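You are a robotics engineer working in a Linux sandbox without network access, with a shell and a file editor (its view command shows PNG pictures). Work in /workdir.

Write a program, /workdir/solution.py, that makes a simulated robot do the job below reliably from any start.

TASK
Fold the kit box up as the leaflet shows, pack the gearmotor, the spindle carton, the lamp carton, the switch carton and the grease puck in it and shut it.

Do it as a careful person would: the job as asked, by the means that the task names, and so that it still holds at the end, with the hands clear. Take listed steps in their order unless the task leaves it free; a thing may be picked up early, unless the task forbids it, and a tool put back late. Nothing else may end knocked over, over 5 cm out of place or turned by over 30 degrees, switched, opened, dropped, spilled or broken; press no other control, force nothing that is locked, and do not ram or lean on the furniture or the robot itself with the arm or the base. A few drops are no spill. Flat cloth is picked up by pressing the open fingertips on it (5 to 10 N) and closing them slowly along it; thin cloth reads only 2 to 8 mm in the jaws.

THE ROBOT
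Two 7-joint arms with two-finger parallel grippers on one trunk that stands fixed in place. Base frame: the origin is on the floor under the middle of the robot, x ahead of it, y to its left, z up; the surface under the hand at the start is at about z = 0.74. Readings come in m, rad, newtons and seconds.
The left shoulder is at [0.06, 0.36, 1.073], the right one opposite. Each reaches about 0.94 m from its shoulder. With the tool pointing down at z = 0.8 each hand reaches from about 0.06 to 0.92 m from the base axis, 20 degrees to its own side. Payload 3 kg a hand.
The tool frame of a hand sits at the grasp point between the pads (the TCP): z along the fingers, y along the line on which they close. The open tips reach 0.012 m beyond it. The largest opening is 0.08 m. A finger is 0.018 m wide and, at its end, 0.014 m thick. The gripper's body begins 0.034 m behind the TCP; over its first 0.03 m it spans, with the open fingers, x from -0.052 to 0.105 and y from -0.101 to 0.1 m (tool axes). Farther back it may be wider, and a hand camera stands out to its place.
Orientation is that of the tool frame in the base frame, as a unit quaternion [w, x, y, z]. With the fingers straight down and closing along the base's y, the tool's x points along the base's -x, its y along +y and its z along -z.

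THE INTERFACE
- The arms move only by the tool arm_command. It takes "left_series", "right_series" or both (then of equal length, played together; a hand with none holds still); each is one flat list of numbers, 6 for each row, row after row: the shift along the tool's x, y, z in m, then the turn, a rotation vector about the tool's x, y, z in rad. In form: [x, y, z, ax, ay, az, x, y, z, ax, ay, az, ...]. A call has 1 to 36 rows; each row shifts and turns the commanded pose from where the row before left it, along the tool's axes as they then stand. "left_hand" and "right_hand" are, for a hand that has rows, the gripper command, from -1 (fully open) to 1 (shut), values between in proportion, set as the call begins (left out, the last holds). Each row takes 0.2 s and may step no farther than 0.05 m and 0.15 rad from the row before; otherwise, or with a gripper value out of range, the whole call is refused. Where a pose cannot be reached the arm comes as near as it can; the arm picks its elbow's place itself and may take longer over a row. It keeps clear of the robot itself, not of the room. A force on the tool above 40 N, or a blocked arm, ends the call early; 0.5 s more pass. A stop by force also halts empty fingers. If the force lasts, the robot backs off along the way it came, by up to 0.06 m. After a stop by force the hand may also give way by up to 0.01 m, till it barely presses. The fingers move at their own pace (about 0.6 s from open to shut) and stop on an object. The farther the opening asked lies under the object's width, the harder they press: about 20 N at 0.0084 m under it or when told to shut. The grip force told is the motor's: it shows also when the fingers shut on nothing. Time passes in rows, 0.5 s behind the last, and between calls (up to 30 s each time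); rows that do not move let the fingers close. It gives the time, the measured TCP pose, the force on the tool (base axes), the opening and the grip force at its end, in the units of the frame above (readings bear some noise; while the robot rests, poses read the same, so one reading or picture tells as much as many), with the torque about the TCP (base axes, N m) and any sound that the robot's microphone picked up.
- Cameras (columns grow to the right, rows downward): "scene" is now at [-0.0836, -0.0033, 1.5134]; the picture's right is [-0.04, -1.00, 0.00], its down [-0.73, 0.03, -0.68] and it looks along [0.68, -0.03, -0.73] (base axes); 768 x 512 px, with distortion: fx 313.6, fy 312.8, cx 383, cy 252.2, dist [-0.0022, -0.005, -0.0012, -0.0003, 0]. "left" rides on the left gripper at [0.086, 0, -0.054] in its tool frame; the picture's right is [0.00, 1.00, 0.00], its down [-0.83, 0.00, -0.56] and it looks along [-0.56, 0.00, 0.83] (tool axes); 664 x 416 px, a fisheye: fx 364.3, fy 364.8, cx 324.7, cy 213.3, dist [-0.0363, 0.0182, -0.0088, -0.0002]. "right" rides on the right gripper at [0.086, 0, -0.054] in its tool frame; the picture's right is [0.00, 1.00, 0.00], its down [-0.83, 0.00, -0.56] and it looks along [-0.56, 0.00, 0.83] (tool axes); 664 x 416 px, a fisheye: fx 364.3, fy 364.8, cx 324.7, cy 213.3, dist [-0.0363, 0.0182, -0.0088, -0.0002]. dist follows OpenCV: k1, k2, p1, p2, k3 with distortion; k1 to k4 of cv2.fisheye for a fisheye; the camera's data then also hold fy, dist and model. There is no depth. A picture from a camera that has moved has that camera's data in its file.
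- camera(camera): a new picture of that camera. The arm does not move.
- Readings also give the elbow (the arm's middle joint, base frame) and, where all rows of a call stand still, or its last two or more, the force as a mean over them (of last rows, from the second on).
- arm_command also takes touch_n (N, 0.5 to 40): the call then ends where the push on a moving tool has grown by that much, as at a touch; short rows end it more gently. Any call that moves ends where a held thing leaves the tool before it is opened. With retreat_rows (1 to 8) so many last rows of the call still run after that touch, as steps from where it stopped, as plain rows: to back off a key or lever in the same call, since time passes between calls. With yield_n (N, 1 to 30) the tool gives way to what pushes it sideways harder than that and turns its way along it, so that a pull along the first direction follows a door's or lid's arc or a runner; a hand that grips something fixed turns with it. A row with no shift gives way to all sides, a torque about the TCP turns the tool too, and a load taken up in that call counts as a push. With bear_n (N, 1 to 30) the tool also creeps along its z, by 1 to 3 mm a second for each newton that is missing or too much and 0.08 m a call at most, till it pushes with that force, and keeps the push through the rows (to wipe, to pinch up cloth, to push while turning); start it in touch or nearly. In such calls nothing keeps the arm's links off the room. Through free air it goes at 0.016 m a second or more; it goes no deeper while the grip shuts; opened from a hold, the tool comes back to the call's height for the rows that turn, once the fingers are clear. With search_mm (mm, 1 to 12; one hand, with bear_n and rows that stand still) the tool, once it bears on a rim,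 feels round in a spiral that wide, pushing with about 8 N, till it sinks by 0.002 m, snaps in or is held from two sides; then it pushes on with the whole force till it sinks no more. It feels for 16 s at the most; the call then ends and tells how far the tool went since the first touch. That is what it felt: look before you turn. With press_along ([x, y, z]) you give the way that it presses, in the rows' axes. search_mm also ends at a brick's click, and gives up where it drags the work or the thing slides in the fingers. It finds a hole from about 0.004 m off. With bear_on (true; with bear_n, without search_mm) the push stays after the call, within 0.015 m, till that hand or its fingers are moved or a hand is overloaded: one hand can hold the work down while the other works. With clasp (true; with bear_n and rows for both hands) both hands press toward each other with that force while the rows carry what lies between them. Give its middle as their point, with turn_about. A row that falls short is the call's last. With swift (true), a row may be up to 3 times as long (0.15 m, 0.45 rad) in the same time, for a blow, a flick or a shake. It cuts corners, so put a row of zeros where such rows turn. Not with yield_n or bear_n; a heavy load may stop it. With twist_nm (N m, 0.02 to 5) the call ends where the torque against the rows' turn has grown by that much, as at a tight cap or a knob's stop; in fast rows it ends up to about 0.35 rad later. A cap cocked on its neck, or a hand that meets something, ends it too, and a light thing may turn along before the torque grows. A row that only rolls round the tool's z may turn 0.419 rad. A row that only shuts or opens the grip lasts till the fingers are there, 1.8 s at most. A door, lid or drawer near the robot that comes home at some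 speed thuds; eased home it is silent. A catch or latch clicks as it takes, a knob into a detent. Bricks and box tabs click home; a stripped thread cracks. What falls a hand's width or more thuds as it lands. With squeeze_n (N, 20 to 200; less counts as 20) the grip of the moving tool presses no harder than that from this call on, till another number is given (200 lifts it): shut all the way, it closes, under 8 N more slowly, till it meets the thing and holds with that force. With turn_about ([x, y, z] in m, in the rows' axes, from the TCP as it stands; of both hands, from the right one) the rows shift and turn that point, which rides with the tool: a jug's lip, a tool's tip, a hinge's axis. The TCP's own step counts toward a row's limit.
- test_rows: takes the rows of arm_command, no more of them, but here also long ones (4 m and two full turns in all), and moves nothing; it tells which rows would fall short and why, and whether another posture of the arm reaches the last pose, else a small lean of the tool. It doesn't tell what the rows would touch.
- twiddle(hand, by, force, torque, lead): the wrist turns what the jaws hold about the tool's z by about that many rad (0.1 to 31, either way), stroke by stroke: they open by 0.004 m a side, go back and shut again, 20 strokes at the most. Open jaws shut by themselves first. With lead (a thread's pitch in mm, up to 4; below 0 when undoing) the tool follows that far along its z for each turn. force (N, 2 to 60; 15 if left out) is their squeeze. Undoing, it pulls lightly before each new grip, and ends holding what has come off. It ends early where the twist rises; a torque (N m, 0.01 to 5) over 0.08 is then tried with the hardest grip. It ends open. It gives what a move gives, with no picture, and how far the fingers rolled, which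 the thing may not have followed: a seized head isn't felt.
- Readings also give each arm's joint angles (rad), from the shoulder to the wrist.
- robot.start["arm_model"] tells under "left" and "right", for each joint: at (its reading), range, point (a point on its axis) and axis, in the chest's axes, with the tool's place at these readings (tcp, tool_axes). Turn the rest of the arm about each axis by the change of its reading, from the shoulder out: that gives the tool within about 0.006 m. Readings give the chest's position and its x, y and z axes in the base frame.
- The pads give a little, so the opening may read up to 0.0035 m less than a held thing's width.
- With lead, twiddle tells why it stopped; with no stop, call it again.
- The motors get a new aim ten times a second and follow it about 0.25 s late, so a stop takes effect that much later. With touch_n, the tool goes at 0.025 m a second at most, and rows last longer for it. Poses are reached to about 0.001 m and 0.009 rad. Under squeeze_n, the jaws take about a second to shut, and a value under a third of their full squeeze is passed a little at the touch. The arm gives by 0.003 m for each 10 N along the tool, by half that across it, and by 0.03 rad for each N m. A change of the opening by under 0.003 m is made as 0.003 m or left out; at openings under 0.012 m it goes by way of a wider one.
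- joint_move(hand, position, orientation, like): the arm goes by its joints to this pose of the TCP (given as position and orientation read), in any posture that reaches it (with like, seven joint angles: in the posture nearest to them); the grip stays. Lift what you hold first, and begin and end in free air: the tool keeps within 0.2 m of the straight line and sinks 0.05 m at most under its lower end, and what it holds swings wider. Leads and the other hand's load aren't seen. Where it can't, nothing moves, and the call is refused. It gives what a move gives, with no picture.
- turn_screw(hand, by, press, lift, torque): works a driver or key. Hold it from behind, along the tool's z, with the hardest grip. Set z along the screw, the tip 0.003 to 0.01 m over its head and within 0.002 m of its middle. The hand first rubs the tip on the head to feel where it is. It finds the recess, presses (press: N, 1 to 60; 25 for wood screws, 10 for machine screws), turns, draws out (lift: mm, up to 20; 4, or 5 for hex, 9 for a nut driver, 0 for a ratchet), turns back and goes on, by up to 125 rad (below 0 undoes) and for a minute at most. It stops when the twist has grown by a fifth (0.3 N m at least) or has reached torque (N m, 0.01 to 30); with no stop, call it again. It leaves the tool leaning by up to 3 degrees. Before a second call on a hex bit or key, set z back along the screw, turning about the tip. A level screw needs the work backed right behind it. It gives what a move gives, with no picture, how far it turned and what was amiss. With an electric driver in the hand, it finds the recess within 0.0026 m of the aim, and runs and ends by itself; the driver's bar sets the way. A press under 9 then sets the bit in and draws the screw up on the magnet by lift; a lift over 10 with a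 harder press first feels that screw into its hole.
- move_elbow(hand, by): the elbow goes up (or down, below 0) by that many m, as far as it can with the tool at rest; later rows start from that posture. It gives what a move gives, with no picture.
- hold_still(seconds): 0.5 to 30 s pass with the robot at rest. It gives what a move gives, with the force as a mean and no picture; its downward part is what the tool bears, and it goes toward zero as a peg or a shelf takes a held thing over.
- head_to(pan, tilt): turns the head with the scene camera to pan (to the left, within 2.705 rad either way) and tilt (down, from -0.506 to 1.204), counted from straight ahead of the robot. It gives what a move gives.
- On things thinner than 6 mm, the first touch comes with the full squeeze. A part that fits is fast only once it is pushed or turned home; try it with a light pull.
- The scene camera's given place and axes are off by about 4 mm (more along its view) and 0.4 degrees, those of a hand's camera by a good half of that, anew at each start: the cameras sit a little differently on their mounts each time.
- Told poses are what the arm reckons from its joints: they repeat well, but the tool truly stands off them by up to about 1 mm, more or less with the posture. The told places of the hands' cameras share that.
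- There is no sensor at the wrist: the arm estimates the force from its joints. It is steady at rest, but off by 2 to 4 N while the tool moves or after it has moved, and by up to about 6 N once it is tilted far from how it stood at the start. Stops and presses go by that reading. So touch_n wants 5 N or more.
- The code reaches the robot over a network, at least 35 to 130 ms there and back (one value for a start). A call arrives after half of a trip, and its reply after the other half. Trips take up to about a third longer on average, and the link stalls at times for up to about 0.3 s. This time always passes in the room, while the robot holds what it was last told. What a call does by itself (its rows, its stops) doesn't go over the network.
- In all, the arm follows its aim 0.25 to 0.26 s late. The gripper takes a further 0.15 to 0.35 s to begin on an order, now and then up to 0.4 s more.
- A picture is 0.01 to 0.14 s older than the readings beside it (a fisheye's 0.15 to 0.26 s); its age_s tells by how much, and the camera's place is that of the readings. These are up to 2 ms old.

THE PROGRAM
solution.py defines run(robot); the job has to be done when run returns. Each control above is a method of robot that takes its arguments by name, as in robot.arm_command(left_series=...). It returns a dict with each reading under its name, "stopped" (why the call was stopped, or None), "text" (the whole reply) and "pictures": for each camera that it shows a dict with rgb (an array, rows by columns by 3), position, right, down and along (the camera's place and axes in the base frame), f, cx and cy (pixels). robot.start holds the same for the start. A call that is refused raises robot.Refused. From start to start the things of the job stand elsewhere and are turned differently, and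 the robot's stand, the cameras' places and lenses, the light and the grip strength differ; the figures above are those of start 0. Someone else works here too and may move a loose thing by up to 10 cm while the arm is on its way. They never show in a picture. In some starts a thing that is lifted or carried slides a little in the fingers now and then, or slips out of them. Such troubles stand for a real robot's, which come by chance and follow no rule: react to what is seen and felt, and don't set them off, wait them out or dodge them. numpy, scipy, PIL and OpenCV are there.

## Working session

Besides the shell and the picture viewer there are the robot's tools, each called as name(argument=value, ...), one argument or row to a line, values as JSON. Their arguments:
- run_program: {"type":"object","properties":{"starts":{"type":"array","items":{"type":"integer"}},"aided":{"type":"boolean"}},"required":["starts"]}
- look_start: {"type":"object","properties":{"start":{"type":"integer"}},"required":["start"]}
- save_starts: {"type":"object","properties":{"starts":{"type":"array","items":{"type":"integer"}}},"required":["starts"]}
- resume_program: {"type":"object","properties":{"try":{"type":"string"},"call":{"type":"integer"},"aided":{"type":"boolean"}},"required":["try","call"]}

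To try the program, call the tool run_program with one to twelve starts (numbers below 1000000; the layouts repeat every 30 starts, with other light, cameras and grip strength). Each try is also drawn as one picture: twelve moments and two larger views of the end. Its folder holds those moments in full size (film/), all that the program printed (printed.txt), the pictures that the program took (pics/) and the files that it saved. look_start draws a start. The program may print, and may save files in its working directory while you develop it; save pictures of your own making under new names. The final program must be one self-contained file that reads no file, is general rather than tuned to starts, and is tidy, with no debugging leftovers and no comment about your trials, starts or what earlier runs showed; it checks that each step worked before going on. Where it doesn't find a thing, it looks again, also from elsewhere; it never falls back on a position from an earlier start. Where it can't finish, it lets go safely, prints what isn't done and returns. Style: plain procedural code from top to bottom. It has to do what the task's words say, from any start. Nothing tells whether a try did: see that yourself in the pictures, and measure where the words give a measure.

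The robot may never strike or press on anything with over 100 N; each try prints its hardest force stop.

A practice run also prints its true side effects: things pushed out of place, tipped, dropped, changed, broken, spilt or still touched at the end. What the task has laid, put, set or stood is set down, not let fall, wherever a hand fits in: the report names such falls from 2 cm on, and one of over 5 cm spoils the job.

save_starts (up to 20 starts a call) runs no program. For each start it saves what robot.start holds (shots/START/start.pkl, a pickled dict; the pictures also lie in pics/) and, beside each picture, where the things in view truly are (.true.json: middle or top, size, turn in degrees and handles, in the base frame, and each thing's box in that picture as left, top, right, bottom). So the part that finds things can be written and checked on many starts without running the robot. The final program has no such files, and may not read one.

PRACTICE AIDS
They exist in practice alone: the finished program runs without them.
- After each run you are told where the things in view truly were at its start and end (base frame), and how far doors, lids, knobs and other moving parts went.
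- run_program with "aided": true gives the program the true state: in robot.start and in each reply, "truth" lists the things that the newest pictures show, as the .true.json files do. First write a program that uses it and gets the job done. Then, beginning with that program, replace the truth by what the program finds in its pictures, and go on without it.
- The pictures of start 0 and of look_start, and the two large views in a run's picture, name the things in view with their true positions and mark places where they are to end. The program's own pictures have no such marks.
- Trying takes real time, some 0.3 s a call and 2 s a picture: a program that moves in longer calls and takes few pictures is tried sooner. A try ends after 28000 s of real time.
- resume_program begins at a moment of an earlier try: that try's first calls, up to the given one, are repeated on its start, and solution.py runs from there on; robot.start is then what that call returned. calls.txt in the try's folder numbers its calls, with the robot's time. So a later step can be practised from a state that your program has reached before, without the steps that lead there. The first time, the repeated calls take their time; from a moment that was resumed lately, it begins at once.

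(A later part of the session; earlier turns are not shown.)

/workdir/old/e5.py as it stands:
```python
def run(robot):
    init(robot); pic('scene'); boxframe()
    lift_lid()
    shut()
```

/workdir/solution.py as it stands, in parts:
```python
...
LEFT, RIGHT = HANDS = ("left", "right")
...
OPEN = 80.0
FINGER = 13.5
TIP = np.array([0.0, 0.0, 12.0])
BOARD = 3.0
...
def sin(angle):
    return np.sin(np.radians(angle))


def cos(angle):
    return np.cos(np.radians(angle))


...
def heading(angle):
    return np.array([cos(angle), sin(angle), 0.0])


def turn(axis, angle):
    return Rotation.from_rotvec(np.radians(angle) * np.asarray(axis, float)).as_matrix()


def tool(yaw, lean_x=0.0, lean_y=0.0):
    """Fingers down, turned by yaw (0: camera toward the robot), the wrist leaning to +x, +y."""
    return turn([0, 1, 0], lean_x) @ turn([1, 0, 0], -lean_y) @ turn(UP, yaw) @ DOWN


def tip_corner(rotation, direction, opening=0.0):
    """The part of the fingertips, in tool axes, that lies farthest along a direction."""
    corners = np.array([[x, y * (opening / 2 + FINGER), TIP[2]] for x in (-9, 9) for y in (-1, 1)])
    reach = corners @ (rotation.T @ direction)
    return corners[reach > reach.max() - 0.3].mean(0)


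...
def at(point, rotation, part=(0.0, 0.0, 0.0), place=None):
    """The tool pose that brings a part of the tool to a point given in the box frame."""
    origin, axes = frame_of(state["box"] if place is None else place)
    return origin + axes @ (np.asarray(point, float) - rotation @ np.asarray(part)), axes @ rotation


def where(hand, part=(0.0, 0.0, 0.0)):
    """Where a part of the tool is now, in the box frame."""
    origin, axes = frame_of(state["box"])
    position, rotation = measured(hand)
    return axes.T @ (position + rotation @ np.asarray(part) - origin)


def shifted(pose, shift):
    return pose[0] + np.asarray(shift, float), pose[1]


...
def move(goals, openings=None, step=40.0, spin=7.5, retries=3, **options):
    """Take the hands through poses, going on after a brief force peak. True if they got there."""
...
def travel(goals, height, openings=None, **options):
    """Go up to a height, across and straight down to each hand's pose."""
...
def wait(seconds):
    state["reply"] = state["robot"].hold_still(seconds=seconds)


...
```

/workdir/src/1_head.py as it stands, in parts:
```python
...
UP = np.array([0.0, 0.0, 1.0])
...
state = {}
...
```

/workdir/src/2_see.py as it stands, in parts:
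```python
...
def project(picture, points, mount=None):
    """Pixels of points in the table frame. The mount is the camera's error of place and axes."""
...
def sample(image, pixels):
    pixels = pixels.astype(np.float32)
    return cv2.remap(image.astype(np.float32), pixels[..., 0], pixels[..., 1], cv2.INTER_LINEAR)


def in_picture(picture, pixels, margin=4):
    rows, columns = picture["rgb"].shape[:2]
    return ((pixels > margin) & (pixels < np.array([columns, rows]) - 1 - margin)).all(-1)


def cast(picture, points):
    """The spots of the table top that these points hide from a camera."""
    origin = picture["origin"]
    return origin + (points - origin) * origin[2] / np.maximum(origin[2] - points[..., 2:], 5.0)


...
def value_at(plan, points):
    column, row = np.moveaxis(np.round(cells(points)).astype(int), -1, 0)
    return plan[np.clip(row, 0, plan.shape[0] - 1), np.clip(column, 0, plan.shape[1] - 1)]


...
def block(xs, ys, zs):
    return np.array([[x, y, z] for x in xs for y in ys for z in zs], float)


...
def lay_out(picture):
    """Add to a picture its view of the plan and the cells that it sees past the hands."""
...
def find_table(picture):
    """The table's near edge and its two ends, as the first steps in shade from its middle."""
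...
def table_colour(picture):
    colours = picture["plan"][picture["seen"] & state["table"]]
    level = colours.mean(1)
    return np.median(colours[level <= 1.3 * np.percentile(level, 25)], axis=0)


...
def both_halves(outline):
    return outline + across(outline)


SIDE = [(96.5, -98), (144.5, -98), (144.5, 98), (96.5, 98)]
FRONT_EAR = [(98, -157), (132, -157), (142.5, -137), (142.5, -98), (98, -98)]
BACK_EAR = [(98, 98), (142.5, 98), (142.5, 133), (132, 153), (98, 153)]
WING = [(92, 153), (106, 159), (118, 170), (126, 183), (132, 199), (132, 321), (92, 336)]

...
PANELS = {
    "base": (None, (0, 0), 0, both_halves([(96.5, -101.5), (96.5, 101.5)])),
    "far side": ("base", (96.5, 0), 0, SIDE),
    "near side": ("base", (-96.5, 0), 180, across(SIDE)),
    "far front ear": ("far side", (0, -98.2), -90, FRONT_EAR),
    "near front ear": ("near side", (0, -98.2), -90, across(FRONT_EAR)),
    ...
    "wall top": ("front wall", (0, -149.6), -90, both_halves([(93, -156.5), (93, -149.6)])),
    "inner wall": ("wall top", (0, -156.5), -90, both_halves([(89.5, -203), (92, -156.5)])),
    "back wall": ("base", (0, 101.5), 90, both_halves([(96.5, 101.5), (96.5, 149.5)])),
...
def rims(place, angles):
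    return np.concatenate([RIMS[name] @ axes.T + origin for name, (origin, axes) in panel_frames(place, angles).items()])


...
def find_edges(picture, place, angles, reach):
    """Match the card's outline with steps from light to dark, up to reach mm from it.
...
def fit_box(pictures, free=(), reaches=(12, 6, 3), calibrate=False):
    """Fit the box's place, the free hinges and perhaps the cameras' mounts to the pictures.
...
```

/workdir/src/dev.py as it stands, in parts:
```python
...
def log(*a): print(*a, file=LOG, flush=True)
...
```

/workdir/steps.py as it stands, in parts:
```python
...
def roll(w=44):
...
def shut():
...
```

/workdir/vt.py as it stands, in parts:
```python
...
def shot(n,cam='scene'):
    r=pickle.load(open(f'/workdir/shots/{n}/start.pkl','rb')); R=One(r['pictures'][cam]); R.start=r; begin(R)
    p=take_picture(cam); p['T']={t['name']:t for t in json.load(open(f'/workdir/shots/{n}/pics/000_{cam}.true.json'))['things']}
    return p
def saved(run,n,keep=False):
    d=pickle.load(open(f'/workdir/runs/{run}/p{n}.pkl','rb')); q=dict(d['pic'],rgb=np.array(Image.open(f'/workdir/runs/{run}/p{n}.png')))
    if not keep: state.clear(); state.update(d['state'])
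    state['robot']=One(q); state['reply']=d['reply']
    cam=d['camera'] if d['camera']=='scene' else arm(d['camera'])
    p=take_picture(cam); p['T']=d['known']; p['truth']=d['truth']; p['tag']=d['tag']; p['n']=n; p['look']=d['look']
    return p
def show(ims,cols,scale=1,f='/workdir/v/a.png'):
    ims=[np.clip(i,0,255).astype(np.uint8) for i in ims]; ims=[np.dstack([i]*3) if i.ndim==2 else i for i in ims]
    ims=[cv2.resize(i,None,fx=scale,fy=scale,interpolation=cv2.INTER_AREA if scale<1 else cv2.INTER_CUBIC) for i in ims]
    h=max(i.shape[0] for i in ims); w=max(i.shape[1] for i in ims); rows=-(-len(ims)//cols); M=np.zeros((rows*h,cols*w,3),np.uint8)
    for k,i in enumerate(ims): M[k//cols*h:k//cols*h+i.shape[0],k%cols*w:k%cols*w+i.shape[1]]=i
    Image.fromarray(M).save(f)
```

```bash
cd /workdir; ls runs/054_start6/*.png; cat > y2.py <<'E'
from vt import *
res={}
for run in ('054_start4','054_start6'):
    ns=sorted(int(f.split('/p')[-1][:-4]) for f in glob.glob(f'runs/{run}/p*.pkl'))
    P=[lay_out(saved(run,n)) for n in ns]; find_table(P[0]); state['bare']=state['table']; tb=state['box'].copy(); print(run,tb)
    def singles():
        b=state['box'].copy()
        for p in P:
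            state['box']=b.copy(); q=fit_box([p]); print('   ',p['camera'],p['n'],state['box']-b,'%.2f'%q)
        state['box']=b
    singles()
    for sub in (P[:3],P[3:6],P[3:],P):
        state['mounts']={c:np.zeros(6) for c in state['mounts']}; state['box']=tb.copy()
        q=fit_box(sub,reaches=(20,12,6,3),calibrate=True); print(len(sub),state['box']-tb,'%.2f'%q,state['mounts'])
    singles()
    lab=[(n,i) for n in PANELS for i,(a,b) in enumerate(zip(PANELS[n][3],np.roll(PANELS[n][3],-1,0))) for _ in range(int(np.linalg.norm(np.subtract(b,a))/7))]
    for p in P:
        if p['camera']=='scene': continue
        num,ok,nor,seen=find_edges(p,state['box'],{},5); R=rims(state['box'],{})[num]; px=project(p,R)
        sc=((px[:,2]-px[:,0])*nor).sum(1); d=(seen-(px[:,0]*nor).sum(1))/sc
        for k,o,v,s in zip(num,ok,d,sc):
            if o and s>0.7: res.setdefault(lab[k],[]).append(v)
for k,v in res.items(): print(k,PANELS[k[0]][3][k[1]],len(v),'%.1f +-%.1f'%(np.median(v),np.std(v)))
E
python3 y2.py
```

```text
runs/054_start6/film.png
runs/054_start6/p10.png
runs/054_start6/p11.png
runs/054_start6/p15.png
runs/054_start6/p16.png
runs/054_start6/p4.png
runs/054_start6/p5.png
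runs/054_start6/p6.png
runs/054_start6/p9.png
054_start4 [ 568. -111.    3.]
    scene 6 [ 4.4  -2.89 -0.21] 1.00
    left 7 [-3.15  2.43 -0.45] 0.99
    right 8 [-0.53 -4.4  -0.54] 0.92
    scene 11 [ 4.42 -2.75 -0.21] 1.00
    left 12 [-2.92  2.45 -0.36] 0.98
    right 13 [-0.18 -2.35 -0.52] 0.90
    left 16 [-3.68 -0.87 -0.34] 0.99
    right 17 [-0.7   0.05 -0.55] 0.75
3 [-1.58  0.43 -0.42] 0.99 {'left': array([-1.13, -0.41, -1.01, -0.11,  0.02,  0.  ]), 'right': array([-0.56, -1.36,  0.53, -0.17,  0.09, -0.12]), 'scene': array([ 0.3 , -1.6 ,  1.63, -0.15, -0.15,  0.17])}
3 [-1.68  2.07 -0.4 ] 0.95 {'left': array([-1.04,  0.19, -1.16, -0.06,  0.04,  0.06]), 'right': array([-0.46, -1.65,  1.94, -0.13,  0.11, -0.08]), 'scene': array([ 0.67, -1.66,  1.67, -0.16, -0.21,  0.15])}
5 [-0.98  0.2  -0.24] 0.93 {'left': array([-0.68, -1.24, -2.06, -0.08,  0.1 , -0.08]), 'right': array([ 0.27, -0.11,  2.63, -0.11,  0.12, -0.22]), 'scene': array([-0.09, -1.66,  1.53, -0.14, -0.16,  0.04])}
8 [-1.04  0.16 -0.26] 0.95 {'left': array([-0.94, -1.06, -2.3 , -0.11,  0.06, -0.09]), 'right': array([ 0.45,  0.36,  2.95, -0.19,  0.15, -0.22]), 'scene': array([-0.7 , -2.31,  2.23, -0.1 , -0.19,  0.06])}
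    scene 6 [-0.01 -0.07 -0.01] 1.00
    left 7 [-0.07 -0.02 -0.05] 0.99
    right 8 [-0.03 -1.1  -0.08] 1.00
    scene 11 [ 0.01  0.06 -0.01] 1.00
    left 12 [-0.05 -0.    0.01] 0.96
    right 13 [ 0.   -0.03 -0.02] 0.87
    left 16 [-0.01  0.02  0.03] 0.98
    right 17 [ 0.89 -0.32  0.06] 0.84
054_start6 [ 500. -148.   14.]
    scene 4 [3.1  3.97 0.21] 1.00
    left 5 [-2.5  -2.61  0.22] 0.99
    right 6 [ 0.89 -1.11 -0.07] 0.96
    scene 9 [3.01 4.   0.21] 1.00
    left 10 [-2.72 -2.83  0.21] 0.96
    right 11 [ 0.63 -0.82 -0.06] 0.83
    left 15 [ 2.96 -3.38  0.08] 1.00
    right 16 [-0.85 -0.87 -0.05] 0.78
3 [-1.22 -1.2   0.13] 0.99 {'left': array([-0.98,  0.69, -0.29,  0.02,  0.08,  0.11]), 'right': array([-0.42,  0.22, -0.45,  0.  ,  0.16, -0.09]), 'scene': array([-1.9 , -1.26,  1.96, -0.12,  0.19,  0.02])}
3 [-1.16 -1.15  0.14] 0.94 {'left': array([-1.46,  0.22, -0.29,  0.16,  0.09,  0.13]), 'right': array([-0.79, -0.17, -0.27,  0.02,  0.13, -0.12]), 'scene': array([-1.85, -1.26,  2.03, -0.11,  0.19,  0.02])}
5 [-0.36 -0.37  0.07] 0.93 {'left': array([-3.13,  0.63,  0.1 ,  0.16,  0.03,  0.13]), 'right': array([-0.35, -0.57, -0.8 ,  0.01,  0.06, -0.09]), 'scene': array([-1.55, -0.95,  1.96, -0.08,  0.17,  0.08])}
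8 [-0.45 -0.41  0.05] 0.95 {'left': array([-3.4 ,  1.17,  0.32,  0.06, -0.03,  0.17]), 'right': array([-0.06, -0.44, -1.  ,  0.  ,  0.11, -0.07]), 'scene': array([-2.18, -1.37,  2.95, -0.05,  0.14,  0.11])}
    scene 4 [ 0.05  0.01 -0.01] 1.00
    left 5 [0.2  0.12 0.03] 0.99
    right 6 [ 0.04 -0.08 -0.  ] 0.96
    scene 9 [-0.04  0.03 -0.01] 1.00
    left 10 [-0.06 -0.11  0.01] 0.95
    right 11 [ 0.04 -0.01  0.  ] 0.84
    left 15 [-0.42 -0.27 -0.16] 0.99
    right 16 [-0.2   0.1  -0.02] 0.79
('lid', 2) (-92, 342.5) 3 2.6 +-1.3
('near wing', 1) (-132, 321) 37 0.4 +-0.1
('flap', 0) (88, 342.5) 27 -0.3 +-0.4
('flap', 2) (-76, 382.5) 15 -0.1 +-0.2
('near side', 1) (-144.5, 98) 59 -0.3 +-0.3
('near front ear', 1) (-142.5, -98) 20 -0.2 +-0.4
('near front ear', 2) (-142.5, -137) 12 0.9 +-0.2
('inner wall', 2) (-92, -156.5) 24 1.5 +-0.3
('inner wall', 3) (-89.5, -203) 141 -0.0 +-1.4
('far back ear', 1) (142.5, 98) 7 0.5 +-0.1
('far back ear', 2) (142.5, 133) 12 0.7 +-0.5
('near back ear', 1) (-132, 153) 6 1.1 +-0.2
('near back ear', 2) (-142.5, 133) 6 0.6 +-0.1
('lid', 0) (92, 149.5) 2 3.2 +-1.3
('far wing', 2) (118, 170) 8 -2.2 +-0.7
('far wing', 3) (126, 183) 12 -1.2 +-0.6
('far wing', 4) (132, 199) 68 0.2 +-0.2
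('far wing', 5) (132, 321) 24 0.1 +-0.4
('near wing', 0) (-92, 336) 12 0.2 +-0.3
('near wing', 2) (-132, 199) 4 -0.9 +-0.3
('near wing', 3) (-126, 183) 6 -2.8 +-0.4
('flap', 1) (76, 382.5) 84 0.1 +-0.2
('far side', 1) (144.5, -98) 85 -0.3 +-0.4
('far front ear', 0) (98, -157) 16 1.6 +-0.3
('far front ear', 1) (132, -157) 12 0.8 +-0.5
('far front ear', 2) (142.5, -137) 20 -0.2 +-0.4
('near front ear', 3) (-132, -157) 12 1.5 +-0.2
('inner wall', 0) (89.5, -203) 24 1.3 +-0.5
('far back ear', 3) (132, 153) 5 -0.7 +-0.4
('near wing', 4) (-118, 170) 3 -2.5 +-0.3
```

```bash
cd /workdir; python3 - <<'E'
s=open('src/2_see.py').read()
s=s.replace("FRONT_EAR = [(98, -157), (132, -157), (142.5, -137), (142.5, -98), (98, -98)]","FRONT_EAR = [(98, -158.5), (132, -158.5), (142.5, -139), (142.5, -98), (98, -98)]")
s=s.replace("BACK_EAR = [(98, 98), (142.5, 98), (142.5, 133), (132, 153), (98, 153)]","BACK_EAR = [(98, 98), (143, 98), (143, 134), (132, 152.5), (98, 152.5)]")
s=s.replace("WING = [(92, 153), (106, 159), (118, 170), (126, 183), (132, 199), (132, 321), (92, 336)]","WING = [(92, 154), (105, 161), (116, 171.5), (124, 184), (132, 201), (132, 321), (92, 336)]\nINNER_WALL = [(38, -202.5), (39, -205), (69, -205), (70, -202.5), (91, -202.5), (93.3, -156.5)]")
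s=s.replace("both_halves([(89.5, -203), (92, -156.5)])","both_halves(INNER_WALL)")
open('src/2_see.py','w').write(s)
E
python3 y2.py | grep "^(" | awk '{print}' | grep -v " -\?0\.[0-5] "; cat > y3.py <<'E'
from vt import *
ims=[]
for s in range(30):
  for cam in ('scene','left','right'):
    p=shot(s,cam); t=p['T'].get('gearmotor')
    if not t: continue
    c=project(p,np.array(t['centre'])*1000-740*UP); d=np.linalg.norm(np.array(t['centre'])*1000-740*UP-p['origin']); r=int(50*p['f']/d)
    im=cv2.getRectSubPix(p['rgb'],(2*r,2*r),tuple(c)); ims.append(cv2.resize(im,(110,110),interpolation=cv2.INTER_CUBIC))
show(ims,11)
E
python3 y3.py
```

```text
('lid', 2) (-92, 342.5) 3 2.6 +-1.5
('inner wall', 9) (-69, -205) 24 0.6 +-0.2
('far back ear', 2) (143, 134) 12 0.6 +-0.4
('near back ear', 1) (-132, 152.5) 6 0.8 +-0.4
('lid', 0) (92, 149.5) 3 4.6 +-0.5
('near wing', 2) (-132, 201) 4 0.6 +-0.1
('near wing', 3) (-124, 184) 6 -0.9 +-0.6
('far wing', 1) (105, 161) 2 0.6 +-0.3
('near wing', 4) (-116, 171.5) 4 -0.6 +-0.3
```

View /workdir/v/a.png

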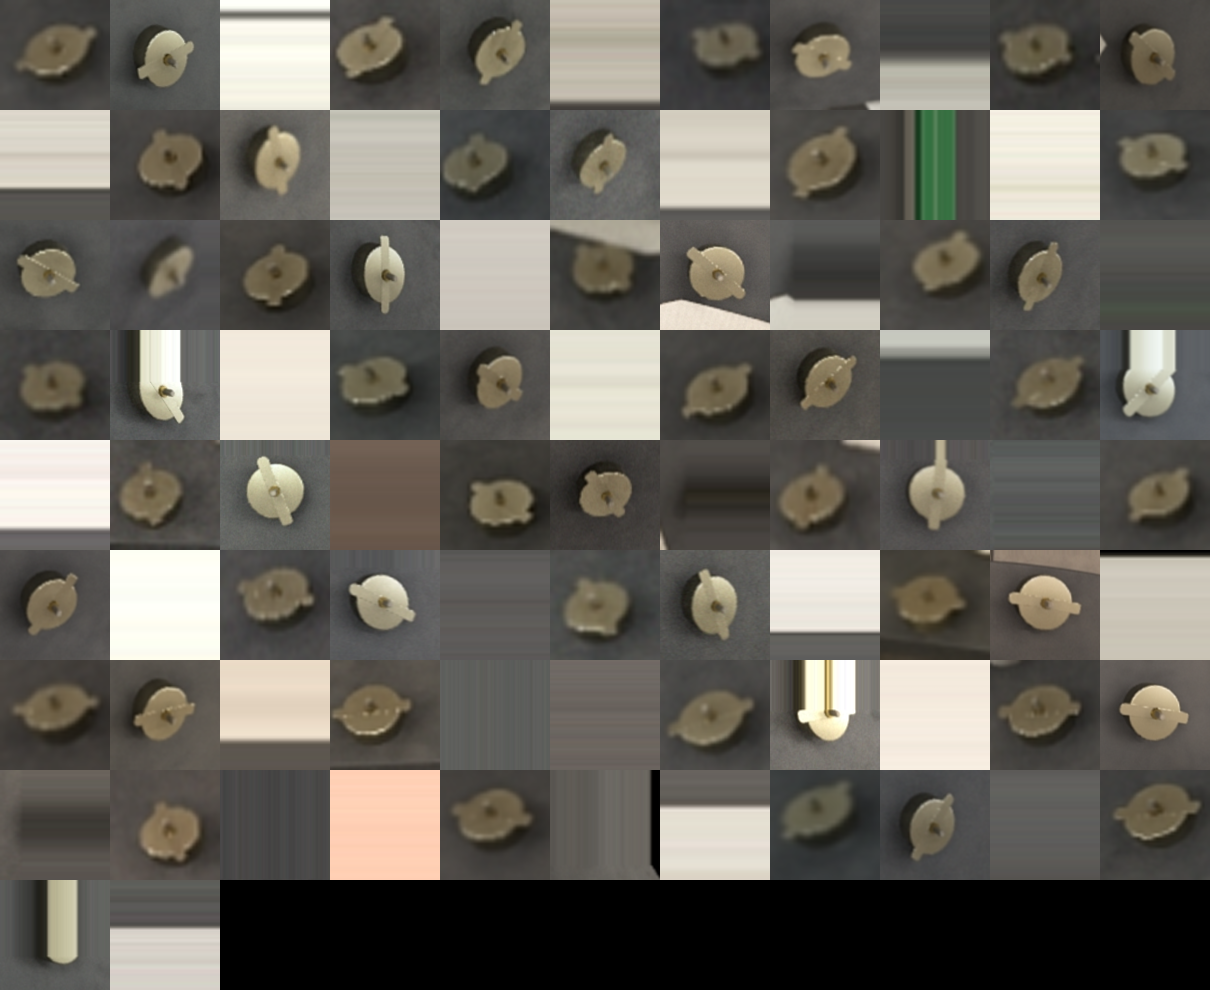

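```bash
cd /workdir; cat > y3.py <<'E'
from vt import *
S={}
for s in range(30):
  p0=lay_out(shot(s)); find_table(p0); tab=state['table']; T0=p0['T']
  for cam in ('scene','left','right'):
    p=lay_out(shot(s,cam)); state['table']=tab
    if (p['seen']&tab).sum()<2000: continue
    tc=table_colour(p); im=cv2.GaussianBlur(p['rgb'].astype(np.float32),(0,0),0.7)
    for n,t in T0.items():
        if 'size' not in t or n in('leaflet','kit box inside'): continue
        c=np.array(t['centre'])*1000-740*UP; c[2]={'gearmotor':20,'kit box':3}.get(n,t['size'][2]*1000)
        px=project(p,c+block(np.linspace(-28,28,15),np.linspace(-28,28,15),[0]))
        if not in_picture(p,px).all() or not value_at(p['seen'],cast(p,c+block((-30,30),(-30,30),[0]))).all(): continue
        v=np.log(sample(im,px[None])[0]+4)-np.log(tc+4); a=v[:,0]-v[:,1]; b=(v[:,0]+v[:,1])/2-v[:,2]; l=v.max(1)
        k=np.argsort(-np.hypot(a,b)*(l>0.2))[15:45] if n!='kit box' else np.arange(len(a))
        S.setdefault((n,cam!='scene'),[]).append([np.median(a[k]),np.median(b[k]),np.median(l[k]),np.median(np.degrees(np.arctan2(b[k],a[k]))),np.median(np.hypot(a,b)[k])])
    V=np.log(p['plan'][p['seen']&tab]+4)-np.log(tc+4); V=V[abs(V.mean(1))<0.2]; S.setdefault(('table sd',cam!='scene'),[]).append([np.std(V[:,0]-V[:,1]),np.std(V[:,:2].mean(1)-V[:,2]),0,0,0])
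for k,v in sorted(S.items()): print(k,len(v),'min',np.min(v,0),'med',np.median(v,0),'max',np.max(v,0))
E
python3 y3.py
```

```text
('gearmotor', False) 29 min [ 0.06  0.24  0.42 71.51  0.25] med [ 0.08  0.26  0.51 73.53  0.27] max [ 0.09  0.29  0.62 76.5   0.31]
('gearmotor', True) 19 min [ 0.05  0.19  0.38 71.58  0.2 ] med [ 0.07  0.24  0.47 73.62  0.25] max [ 0.09  0.27  0.63 76.63  0.28]
('grease puck', False) 24 min [ -0.8    0.07   0.37 167.     0.49] med [ -0.66   0.09   0.5  171.96   0.67] max [ -0.48   0.11   0.6  175.26   0.8 ]
('grease puck', True) 20 min [ -0.86   0.08   0.34 164.35   0.38] med [ -0.73   0.1    0.49 171.74   0.74] max [ -0.37   0.12   0.62 174.41   0.87]
('kit box', False) 30 min [  -0.01   -0.      1.02 -162.96    0.01] med [ 0.01  0.03  1.1  76.3   0.03] max [  0.02   0.06   1.2  148.85   0.06]
('kit box', True) 55 min [  -0.04   -0.08    0.9  -150.7     0.  ] med [-0.    0.    1.06 53.87  0.01] max [  0.01   0.03   1.22 134.88   0.09]
('lamp carton', False) 26 min [ 0.11  0.55  0.42 76.8   0.55] med [ 0.15  0.71  0.76 78.89  0.73] max [ 0.22  1.39  0.98 81.13  1.4 ]
('lamp carton', True) 25 min [ 0.11  0.63  0.49 78.56  0.64] med [ 0.16  1.06  0.86 80.74  1.07] max [ 0.22  1.34  1.06 83.84  1.36]
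('spindle carton', False) 26 min [  -0.41   -0.65    0.26 -122.47    0.43] med [  -0.3    -0.52    0.59 -119.79    0.6 ] max [  -0.2    -0.38    0.79 -117.42    0.77]
('spindle carton', True) 22 min [  -0.52   -0.77    0.39 -124.01    0.37] med [  -0.42   -0.67    0.68 -121.78    0.79] max [  -0.15   -0.34    0.8  -114.24    0.93]
('switch carton', False) 23 min [ 0.37  0.24  0.36 31.12  0.44] med [ 0.61  0.38  0.55 32.15  0.72] max [ 1.07  0.68  0.75 32.93  1.27]
('switch carton', True) 25 min [ 0.59  0.35  0.58 30.69  0.69] med [ 0.87  0.55  0.75 32.08  1.03] max [ 1.02  0.65  0.89 32.83  1.22]
('table sd', False) 30 min [0.04 0.04 0.   0.   0.  ] med [0.05 0.07 0.   0.   0.  ] max [0.06 0.1  0.   0.   0.  ]
('table sd', True) 60 min [0.01 0.01 0.   0.   0.  ] med [0.05 0.06 0.   0.   0.  ] max [0.08 0.17 0.   0.   0.  ]
```

```bash
cd /workdir
cat > src/5_fold.py <<'E'
# ---------------------------------------------------------------- folding

def holding(x, y, rotation, opening=0.0):
    """A way to pin the card to the table with the fingertips."""
    return dict(point=np.array([x, y, BOARD]), rotation=rotation, opening=opening,
                part=tip_corner(rotation, -UP, opening))


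def hold_pose(hold, above):
    """The pose that far above the card. Below zero the arm's give turns depth into force."""
    return at(hold["point"] + above * UP, hold["rotation"], hold["part"])


def let_go(hand, hold):
    move({hand: [hold_pose(hold, 4), hold_pose(hold, 20)]}, step=10)


def fold_panel(name, pusher, hold, offset, lifting, pushing, to, dwell):
    """Fold a single panel: lift it by its edge, then push it far over, as it springs back by half.

    The other hand pins the card. The pusher meets the panel offset along its edge, with one
    rotation for lifting and another for pushing.
    """
    holder = HANDS[1 - HANDS.index(pusher)]
    _, hinge_point, direction, outline = PANELS[name]
    out = heading(direction)
    hinge = out[:2] @ hinge_point
    length = max(np.array(outline) @ out[:2]) - hinge
    aside = offset * abs(np.cross(out, UP))
    corner = tip_corner(lifting, -UP - 0.3 * out)
    angle = state["angles"].get(name, 0.0)

    def finger(outward, height, rotation=lifting):
        return at(outward * out + aside + height * UP, rotation, corner)

    def beside(angle):
        return finger(hinge + length * cos(angle) + 6, max(2, length * sin(angle) - 10), pushing)

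    openings = {pusher: 0, holder: hold["opening"]}
    if angle > 15:
        travel({pusher: beside(min(angle, 45)), holder: hold_pose(hold, 6)}, 100, openings)
        move({holder: hold_pose(hold, -11)}, step=3)
    else:
        edge = hinge + length
        travel({pusher: finger(edge + 4, 8), holder: hold_pose(hold, 6)}, 100, openings)
        move({pusher: finger(edge + 4, -2.5), holder: hold_pose(hold, -11)}, step=3)
        pinned, floor = where(holder, hold["part"]), where(pusher, corner)[2]
        move({pusher: finger(edge - 5.4, floor - 1.5)}, step=3)
        aim = floor - 1.5 - max(0, where(pusher, corner)[2] - floor - 0.4)
        move({pusher: finger(edge - 12, aim)}, step=3)
        caught = where(pusher, corner)
        give = (where(holder, hold["part"]) - pinned) @ out
        bite = caught @ out - (edge - 12)
        hinge = caught @ out - length

        def lifted(angle):
            under = np.interp(angle, [0, 10], [0, 125 / length])
            return finger(hinge + (length - bite) * cos(angle) - under * sin(angle) - give * (1 - cos(angle)),
                          caught[2] + (aim - caught[2] + under) * cos(angle) + (length - 0.8 * bite) * sin(angle))

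        angle = 21.3
        move({pusher: [lifted(a) for a in np.linspace(0, 45, 9)]}, step=4)
        back = [lifted(a) for a in np.linspace(45, angle, 4)[1:]]
        hinge -= give
        move({pusher: back + [finger(hinge + length * cos(angle) + 6, length * sin(angle) + 1), beside(angle)]}, step=6)

    first = min(angle, 45)
    lean = np.degrees(np.arcsin(-pushing[:, 2] @ out))

    def pushed(angle, lead, press):
        along, face = out * cos(angle) + UP * sin(angle), UP * cos(angle) - out * sin(angle)
        inset = out * sin(lean) + UP * cos(lean) if angle < 90 - lean else along
        point = hinge * out + aside + BOARD / 2 * (UP - face) + lead * face + (length - press) * along - 10 * inset
        upright = turn(np.cross(out, UP), np.interp(angle, [140, 175], [0, lean - 4]))
        return at(np.maximum(point, [-np.inf, -np.inf, 2]), upright @ pushing, corner)

    move({pusher: [pushed(a, np.interp(a, [first, first + 15, 110, 150], [0, 2.5, 3, 2]),
                          np.interp(a, [first - 1, first + 3, 60, 90], [0, 3, 3, 0]))
                   for a in [*np.arange(first, to, 5), to]]}, step=5)
    wait(dwell)
    rest = 0.54 * to - 6
    away = finger(hinge + length * cos(rest) + 16, length * sin(rest) + 3, pushing)
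    move({pusher: [pushed(a, -1, 0) for a in np.arange(to - 10, rest - 8, -10)] + [away]}, step=10)
    let_go(holder, hold)


def fold_far_side():
    fold_panel("far side", RIGHT, holding(-59, 15, tool(-30, -18, 9)), -15, tool(0, -3, -15), tool(20, 14, -15), 160, 3)


def fold_near_side():
    fold_panel("near side", LEFT, holding(52, -18, tool(180, 17, -15)), 18, tool(0, 3, 13), tool(0, -14, 13), 160, 3)


def fold_far_wing():
    fold_panel("far wing", LEFT, holding(-62, 235, tool(30, -18, -12)), 275, tool(0, -3, 15), tool(-20, 14, 17), 180, 2)


def fold_near_wing():
    fold_panel("near wing", RIGHT, holding(44, 277, tool(180, 17, 16)), 233, tool(0, 3, -13), tool(0, -14, -16), 180, 2)


def fold_flap():
    """Less far than the wings: its spring against the front wall is what keeps the lid shut."""
    fold_panel("flap", LEFT, holding(0, 212, tool(90, 0, -5)), 0, tool(-90, 12, -3), tool(-90, 8, 14), 125, 0.5)


def sweep_ear(hand, side, end):
    """Push an ear round with a fingertip that stays low on it, where it cannot jam."""
    def pushing(angle, above=0):
        rotation = tool(0, side * np.interp(angle, [30, 90, 130], [10, 4, 0]), end * np.interp(angle, [60, 130], [10, 4]))
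        height, wall = np.interp(angle, [30, 80], [12, 27]), np.interp(angle, [60, 150], [82, 72])
        along = np.array([-side * sin(angle), end * cos(angle), 0])
        face = np.array([-side * cos(angle), -end * sin(angle), 0])
        hinge = np.array([side * (96.5 + height * cos(wall) / sin(wall)), end * 98.2, height + above])
        girth = rotation @ (tip_corner(rotation, face) - TIP) @ face
        return at(hinge + np.interp(angle, [0, 90, 160], [36, 38, 32]) * along - (girth + 0.5) * face, rotation, TIP)

    travel({hand: pushing(-35)}, 90, {hand: 0})
    move({hand: [pushing(a) for a in range(-15, 166, 15)]}, step=8)
    move({hand: [pushing(a) for a in range(150, 69, -20)] + [pushing(70, 50)]}, step=15)


def nudge_side(hand, side):
    """Stand a side upright again after the work on its ears has spread it."""
    rotation = tool(0)
    corner = tip_corner(rotation, np.array([-side, 0, -1.0]))
    poses = [at([side * x, -70, z], rotation, corner) for x, z in ((122, 38), (96, 38), (104, 38), (112, 38), (115, 70))]
    travel({hand: poses[0]}, 70, {hand: 0})
    move({hand: poses[1:]}, step=4)


def fold_ears(end, sides):
    """Turn in the ears at the back (end 1) or the front (end -1), the other hand pinning the card."""
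    hand, holder = HANDS if end > 0 else HANDS[::-1]
    hold = holding(0, -150 if end > 0 else 160, tool(0), OPEN)
    travel({holder: hold_pose(hold, 6), hand: at([0, 190 * end, 100], tool(0))}, 90, {holder: OPEN})
    move({holder: hold_pose(hold, -9)}, step=4)
    for side in sides:
        sweep_ear(hand, side, end)
        if end < 0:
            nudge_side(hand, side)
    let_go(holder, hold)


def raise_front_wall():
    """Lift the front panels by their edge with one finger, walk the other under it and raise them."""
    hold, opening = holding(0, 15, tool(0, 0, 10)), 20.0
    edge, length = -203.7, 102.2

    def finger(y, z, rotation, which=1, inset=0):
        corner = tip_corner(rotation, np.array([which, 1, -1.0]), opening) - [0, 0, inset]
        return at([which * (opening / 2 + FINGER), y, z], rotation, corner)

    first = tool(92, 12, 2)
    corner = tip_corner(first, np.array([1, 1, -1.0]), opening)
    travel({RIGHT: finger(edge - 4, 8, first), LEFT: hold_pose(hold, 6)}, 100, {RIGHT: opening, LEFT: 0})
    move({RIGHT: finger(edge - 4, -2.5, first), LEFT: hold_pose(hold, -11)}, step=3)
    move({RIGHT: finger(edge + 7, where(RIGHT, corner)[2] - 2, first)}, step=3)
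    hinge = where(RIGHT, corner)[1] + length

    def arc(angle, bite):
        return hinge - (length - bite) * cos(angle), 1 + (length - bite) * sin(angle)

    def raised(angle):
        rotation = tool(np.interp(angle, [13, 40], [84, 88]), np.interp(angle, [13, 40], [-20, -8]),
                        np.interp(angle, [15, 35], [0, -20]))
        return finger(*arc(angle, np.interp(angle, [13, 30], [5, 8])), rotation, -1, 16)

    move({RIGHT: [finger(*arc(a, 4.5), tool(np.interp(a, [0, 6], [92, 100]), np.interp(a, [2, 13], [12, -20]), 2))
                  for a in np.linspace(0, 13, 7)]}, step=4)
    move({RIGHT: finger(*arc(13, 4.5), tool(84, -20), -1, 16)}, step=4, spin=2.9)
    move({RIGHT: [raised(a) for a in range(15, 66, 5)]}, step=6)
    move({RIGHT: [finger(*arc(a, bite), tool(88, -8, -20), -1, 16)
                  for a, bite in ((55, 2), (45, 2), (35, 2), (26, 2), (24, -14))]}, step=10)
    let_go(LEFT, hold)


def roll_front_wall():
    """Stand the front wall up and roll the inner wall over the ears, then pinch the two together."""
    hold, opening = holding(0, 165, tool(0), OPEN), 44.0

    def standing(angle):
        along, face = np.array([0, -cos(angle), sin(angle)]), np.array([0, sin(angle), cos(angle)])
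        reach = 102 * along - 10 * np.array([0, -sin(15), cos(15)]) if angle < 75 else 92 * along
        return at([0, -101.5, 1.5] + 1.5 * face + reach, tool(0, 0, -15), [0, opening / 2 + FINGER, 12])

    def rolling(angle):
        along, face = np.array([0, sin(angle), cos(angle)]), np.array([0, cos(angle), -sin(angle)])
        rotation = tool(0, 0, -np.interp(angle, [70, 125], [15, 6]))
        crease = np.array([0, -101.5 + 6.9 * sin(angle / 2), 49.6 + 6.9 * cos(angle / 2)])
        point = crease + np.interp(angle, [0, 50, 100], [38, 33, 27]) * along + 2 * face
        return at(point - abs(FINGER / 2 * rotation[:, 1] @ face) * face, rotation, [0, (opening + FINGER) / 2, 12])

    travel({LEFT: hold_pose(hold, 6), RIGHT: standing(18)}, 110, {LEFT: OPEN, RIGHT: opening})
    move({LEFT: hold_pose(hold, -9)}, step=4)
    move({RIGHT: [standing(a) for a in range(25, 91, 5)]}, step=10)
    move({RIGHT: [rolling(a) for a in range(10, 121, 10)]}, step=6)
    move({RIGHT: at([0, -98, 21], tool(0))}, step=5)
    move({RIGHT: at([0, -92, 21], tool(0))}, {RIGHT: 26})
    move({RIGHT: at([0, -96, 21], tool(0)), LEFT: hold_pose(hold, 4)})
    move({RIGHT: at([0, -97.5, 21], tool(0))}, {RIGHT: 0})
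    press_tabs_home()
    move({LEFT: hold_pose(hold, 80)}, step=20)


def press_tabs_home():
    """Push the pinched wall down so that its tabs start, then press it home with the palm."""
    move({RIGHT: at([0, -97.5, 6], tool(0))}, step=3)
    move({RIGHT: at([0, -97.5, 12], tool(0))}, step=3)
    move({RIGHT: at([0, -97.5, 12], tool(0))}, {RIGHT: 30})
    move({RIGHT: at([0, -97.5, 6], tool(0))}, step=2)
    move({RIGHT: [at([0, -97.5, z], tool(0)) for z in (20, 90)]}, step=20)


def on_lid(wall, lid, along, outside=0.0):
    """A point along the lid and outside its middle plane, for given angles of back wall and lid."""
    slope = wall + lid
    return np.array([0, 101.5 + 48 * cos(wall) + along * cos(slope) + outside * sin(slope),
                     1.5 + 48 * sin(wall) + along * sin(slope) - outside * cos(slope)])


# slope of the lid, where along it the finger pushes, lean of the finger
LID_RISE = [(12, 183, 55), (20, 181, 70), (30, 175, 80), (40, 165, 84), (50, 150, 86), (60, 130, 86),
            (66, 112, 86), (72, 90, 86), (80, 72, 82), (90, 65, 74), (100, 65, 66)]


def under_lid(slope, along, lean, gap=0.0):
    """The finger under the lid. It slides toward the hinge, so that the back wall rises first."""
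    rotation = tool(90, 0, lean)
    wall = min(90, slope - np.interp(slope, [0, 30, 100], [0, 10, 15]))
    if slope < 90 - lean:
        point = on_lid(wall, slope - wall, 194 + gap * cos(slope + lean), 1 + gap) + rotation @ TIP
    else:
        point = on_lid(wall, slope - wall, along, 1.5 + gap)
    return at(point, rotation, [9, 0, 12])


def raise_back_wall():
    """Lift the lid by its flap, get a finger under it and stand the back wall up to crease it."""
    hold = holding(0, -45, tool(90, 0, 4))

    def on_flap(slope, off=0):
        flap, lid = slope + np.interp(slope, [0, 30], [70, 62]), min(0.4 * slope, 12)
        return at(on_lid(slope - lid, lid, 193) + (27 + off) * np.array([0, cos(flap), sin(flap)]), tool(0, 0, 90 - flap))

    travel({LEFT: on_flap(0, 30), RIGHT: hold_pose(hold, 6)}, 110, {LEFT: 36, RIGHT: 0})
    move({LEFT: on_flap(0), RIGHT: hold_pose(hold, -6)}, step=5)
    move({LEFT: on_flap(0)}, {LEFT: 0})
    move({LEFT: [on_flap(a) for a in (*range(5, 61, 5), 50, 40, 30, 20, 14)]}, step=20)
    move({LEFT: [on_flap(14)] * 3 + [on_flap(14, 45)]}, {LEFT: 44}, step=20)
    travel({LEFT: shifted(under_lid(7.5, 183, 45), 55 * heading(state["box"][2] + 90))}, 130, {LEFT: 0})
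    move({LEFT: [under_lid(*stage) for stage in [(7.5, 183, 45)] + LID_RISE]}, step=12)
    move({LEFT: [under_lid(*stage) for stage in LID_RISE[-2:2:-1] + [(35, 175, 80), (35, 215, 80, 15)]]}, step=25)
    move({RIGHT: hold_pose(hold, 80)}, step=20)


def shut_lid():
    """Swing the lid over, steer its flap inside the front wall and press the lid down."""
    stop, steering, corner = tool(90, 0, -22), tool(90, 0, -8), [-9, 0, 12]

    def astride(slope, yaw=0, y=104, above=0):
        """One finger on the lid and, once the hand is open, the other behind the back wall."""
        z = 49.5 + (1.5 + (101.5 - y + OPEN * cos(30)) * sin(slope)) / cos(slope) + above
        return at([0, y - OPEN / 2 * cos(30), z - OPEN / 2 * sin(30)], tool(yaw, 0, 30), TIP)

    def tucking(slope, flap):
        point = on_lid(90, slope - 90, 193) + 26 * np.array([0, cos(slope + flap), sin(slope + flap)])
        return at(point + 1.5 * np.array([0, sin(slope + flap), -cos(slope + flap)]), steering, corner)

    behind = shifted(under_lid(14, 183, 58), 55 * heading(state["box"][2] + 90))
    travel({LEFT: behind, RIGHT: at([0, -112, 24], stop, corner)}, 210, {LEFT: 0, RIGHT: OPEN})
    move({RIGHT: at([0, -103, 24], stop, corner)}, step=5)
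    move({LEFT: [under_lid(*stage) for stage in [(14, 183, 58)] + LID_RISE[1:]]}, step=15)
    over = [under_lid(a, np.interp(a, [100, 135], [65, 56]), np.interp(a, [100, 135], [66, 34])) for a in range(105, 136, 5)]
    move({LEFT: over + [astride(38, yaw, 106) for yaw in (90, 45, 0)]}, step=8)
    move({LEFT: astride(38, 0, 106)}, {LEFT: OPEN})
    move({RIGHT: [at([0, -170, 30], stop, corner), at([0, -170, 105], steering, corner)]}, step=20)
    move({LEFT: [astride(28, 0, 107), astride(24, 0, 106), astride(20)]}, step=6)
    move({RIGHT: [tucking(160, flap) for flap in range(35, 106, 10)]}, step=8)
    move({LEFT: [astride(15), astride(12), astride(9)], RIGHT: [tucking(165, 109), tucking(168, 110), tucking(171, 106)]}, step=4)
    move({LEFT: [astride(7), astride(3)], RIGHT: [at([0, -100, 56], steering, corner), at([0, -115, 70], steering, corner)]}, step=4)
    move({LEFT: [astride(3, 0, 108, 4), astride(3, 0, 110, 70), astride(3, 0, 160, 130)]}, step=15)
    flat = tool(90, 0, -5)
    pressing = [at([0, -75, z], flat, tip_corner(flat, -UP, OPEN)) for z in (85, 60, 48, 60, 160)]
    move({RIGHT: pressing[:3]}, step=5)
    move({RIGHT: pressing[3:]}, step=20)


E
grep -n "def run" -A25 old/e4.py old/e5.py | cut -c1-220 | head -50; for r in 042 043; do sed -n '/^def run/,$p' runs/${r}_start4/solution.py | cut -c1-200; done; cut -c1-170 runs/043_start4/log.txt; cut -c1-170 runs/042_start4/log.txt
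```

```text
old/e4.py:1:def run(robot):
old/e4.py-2-    init(robot); setbox(0.58,0,0)
old/e4.py-3-    rng=np.random.default_rng(1)
old/e4.py-4-    Z=130
old/e4.py-5-    C=[]
old/e4.py-6-    for far in ('left','right'):
old/e4.py-7-        for (yf,yn,ly,lx,dy) in ((180,0,0,0,0),(180,0,15,0,0),(180,0,15,15,40),(0,0,15,10,60),(90,90,15,0,0),(90,90,20,0,60),(180,0,25,20,80)):
old/e4.py-8-            C.append((far,yf,yn,ly,lx,dy))
old/e4.py-9-    for far,yf,yn,ly,lx,dy in C:
old/e4.py-10-        near='left' if far=='right' else 'right'; sg={'left':1,'right':-1}
old/e4.py-11-        Rf=ori(-sg[far]*yf,0,sg[far]*ly); Rn=ori(-sg[near]*yn,-lx,sg[near]*ly)
old/e4.py-12-        move(**{h:(S['cmd'][h][0]+[0,sg[h]*0.10,0],S['cmd'][h][1]) for h in HANDS},tag='apart')
old/e4.py-13-        travel(**{far:W([130,sg[far]*130,Z],Rf),near:W([-170,sg[near]*130,Z],Rn)},tag='pre')
old/e4.py-14-        move(**{far:W([130,sg[far]*dy/2,Z],Rf),near:W([-170,sg[near]*dy/2,Z],Rn)},tag='set')
old/e4.py-15-        r=move(**{near:W([70,sg[near]*dy/2,Z],Rn)},step=0.0076,retry=0,tag=f'probe {far} {yf} {yn} {ly} {lx} {dy}')
old/e4.py-16-        S['cmd'][near]=meas(near)
old/e4.py-17-        move(**{near:W([-170,sg[near]*dy/2,Z],Rn)},tag='ret')
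old/e4.py-18-    for yl,yr,ly,dx in ((0,0,0,0),(-90,90,0,0),(-90,90,20,0),(0,90,15,0),(0,0,20,0),(0,0,20,100),(-90,90,20,100),(90,-90,20,0),(0,90,25,80)):
old/e4.py-19-        RL=ori(yl,0,ly); RR=ori(yr,0,-ly)
old/e4.py-20-        move(**{h:(S['cmd'][h][0]+[0,sg[h]*0.12,0],S['cmd'][h][1]) for h in HANDS},tag='apart')
old/e4.py-21-        travel(left=W([dx/2,290,Z],RL),right=W([-dx/2,-100,Z],RR),tag='pre')
old/e4.py-22-        move(right=W([-dx/2,0,Z],RR),tag='set')
old/e4.py-23-        move(left=W([dx/2,20,Z],RL),step=0.0076,retry=0,tag=f'probe y {yl} {yr} {ly} {dx}')
old/e4.py-24-        S['cmd']['left']=meas('left')
--
old/e5.py:1:def run(robot):
old/e5.py-2-    init(robot); pic('scene'); boxframe()
old/e5.py-3-    lift_lid()
old/e5.py-4-    shut()
def run(robot):
    init(robot); setbox(0.573,-0.114,1); F=S['F']
    for z in (17,14,11,8,6):
        move(**{F:W([0,-98,z],ori(0))},step=0.003,tag='press',retry=0); pic(F)
        if 'click' in S['r']['text']: log(S['r']['text']); break
    D=W([0,-98,19],ori(0))
    move(**{F:[D]*4,F+'_hand':grip(30)},step=0.02,tag='open'); pic(F)
    move(**{F:W([0,-98,90],ori(0))},step=0.02,tag='up'); pic(F); pic('scene')
def run(robot):
    init(robot); setbox(0.574,-0.114,1); F=S['F']
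    for z in (17,14,11,8,6):
        move(**{F:W([0,-98,z],ori(0))},step=0.003,tag='press',retry=0); pic(F)
    move(**{F:W([0,-98,70],ori(0))},step=0.02,tag='up'); pic(F)
    R=ori(0,5,0)
    move(**{F:W([0,-98,70],R),F+'_hand':1},step=0.02,tag='up'); pic(F)
    for z in (63,59,56,53):
        move(**{F:W([0,-98,z],R)},step=0.003,tag='press',retry=0); pic(F)
    move(**{F:W([0,-98,90],ori(0))},step=0.02,tag='up'); pic(F); pic('scene')
[1] press t=206.3 r: p=[  0.3 -97.7  17.9] e=[0.3 0.3 0.9] a=0.4 F=[0 1 4] w=30.0 
[2] pic right: FW=90, IW=100, WT=79, LFE=90, LBE=89, RBE=87, LS=89 box [1. 1. 2.] yaw 1.0 tilt 0
[3] press t=207.4 r: p=[  0.6 -97.6  17.6] e=[0.6 0.4 3.6] a=0.6 F=[-1  0  9] w=30.0 heard: click, click
[4] pic right: IW=98, WT=81 box [1. 1. 2.] yaw 1.0 tilt 0
[5] press t=208.7 r: p=[  0.8 -97.6  17.2] e=[0.8 0.4 6.2] a=0.7 F=[-1  3 15] w=30.0 
[6] pic right: IW=97, WT=82 box [2. 1. 2.] yaw 1.0 tilt 0
[7] press t=209.8 r: p=[  0.9 -97.4  16.7] e=[0.9 0.6 8.7] a=0.7 F=[-3  1 19] w=30.0 
[8] pic right: IW=93, WT=86 box [2. 1. 2.] yaw 1.0 tilt 0
[9] press t=211.0 r: p=[  1.2 -97.   16.4] e=[ 1.2  1.  10.4] a=0.8 F=[-5  1 24] w=30.0 
[10] pic right: IW=90, WT=89 box [2. 1. 2.] yaw 1.0 tilt 0
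[11] up t=212.8 r: p=[ -0.3 -98.1  69.3] e=[-0.3 -0.1 -0.7] a=0.3 F=[1 0 1] w=30.0 
[12] pic right:  box [2. 1. 2.] yaw 1.0 tilt 0
[13] up t=214.4 r: p=[ -0.5 -98.   69.8] e=[-0.5 -0.  -0.2] a=0.3 F=[2 1 1] w=0.0 
[14] pic right:  box [2. 1. 2.] yaw 1.0 tilt 0
[15] press t=216.1 r: p=[  0.1 -98.2  63.6] e=[ 0.1 -0.2  0.6] a=0.4 F=[0 1 5] w=0.0 
[16] pic right:  box [2. 1. 2.] yaw 1.0 tilt 0
[17] press t=217.4 r: p=[  0.3 -98.1  63.4] e=[ 0.3 -0.1  4.4] a=0.6 F=[-4  0 14] w=0.0 
[18] pic right:  box [2. 1. 2.] yaw 1.0 tilt 0
[19] press t=218.6 r: p=[  0.4 -97.8  63.2] e=[0.4 0.2 7.2] a=0.7 F=[-6  0 19] w=0.0 
[20] pic right:  box [2. 1. 2.] yaw 1.0 tilt 0
[21] press t=219.7 r: p=[  0.6 -97.1  63.1] e=[ 0.6  0.9 10.1] a=0.8 F=[-8  1 25] w=0.0 
[22] pic right: FW=90, LFE=91 box [2. 1. 2.] yaw 1.0 tilt 0
[23] up t=221.1 r: p=[  0.6 -98.   89.8] e=[ 0.6 -0.  -0.2] a=0.4 F=[3 1 0] w=0.0 
[24] pic right: FW=89, LFE=90 box [2. 1. 2.] yaw 1.0 tilt 0
[25] pic scene:  box [2. 1. 2.] yaw 1.0 tilt 0
[1] press t=199.2 r: p=[ -0.3 -98.2  18.9] e=[-0.3 -0.2  1.9] a=0.2 F=[-2 -1 10] w=8.9 
[2] pic right: FW=90, IW=108, WT=72, LFE=90, RFE=90, LBE=89, RBE=87, LS=88 box [1. 1. 2.] yaw 1.0 tilt 0
[3] press t=200.3 r: p=[  0.5 -98.   18.8] e=[ 0.5 -0.   4.8] a=0.3 F=[-3 -1 15] w=8.9 
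[4] pic right:  box [2. 1. 2.] yaw 1.0 tilt 0
[5] press t=201.4 r: p=[  0.6 -98.   18.7] e=[ 0.6 -0.   7.7] a=0.3 F=[-4 -1 20] w=8.9 
[6] pic right:  box [2. 1. 2.] yaw 1.0 tilt 0
[7] press t=202.6 r: p=[  0.8 -98.   18.6] e=[ 0.8 -0.  10.6] a=0.4 F=[-8 -2 25] w=8.9 
[8] pic right: IW=107, WT=73 box [2. 1. 2.] yaw 1.0 tilt 0
[9] press t=203.7 r: p=[  0.9 -97.9  18.5] e=[ 0.9  0.1 12.5] a=0.4 F=[-8 -3 32] w=8.9 
[10] pic right: IW=106, WT=74 box [2. 1. 2.] yaw 1.0 tilt 0
[11] open t=205.4 r: p=[  0.2 -97.8  19.5] e=[0.2 0.2 0.5] a=0.3 F=[2 0 1] w=30.0 
[12] pic right: IW=103, WT=76 box [2. 1. 2.] yaw 1.0 tilt 0
[13] up t=207.2 r: p=[  0.2 -97.7  89.6] e=[ 0.2  0.3 -0.4] a=0.2 F=[3 1 0] w=30.0 
[14] pic right:  box [2. 1. 2.] yaw 1.0 tilt 0
[15] pic scene:  box [2. 1. 2.] yaw 1.0 tilt 0
```

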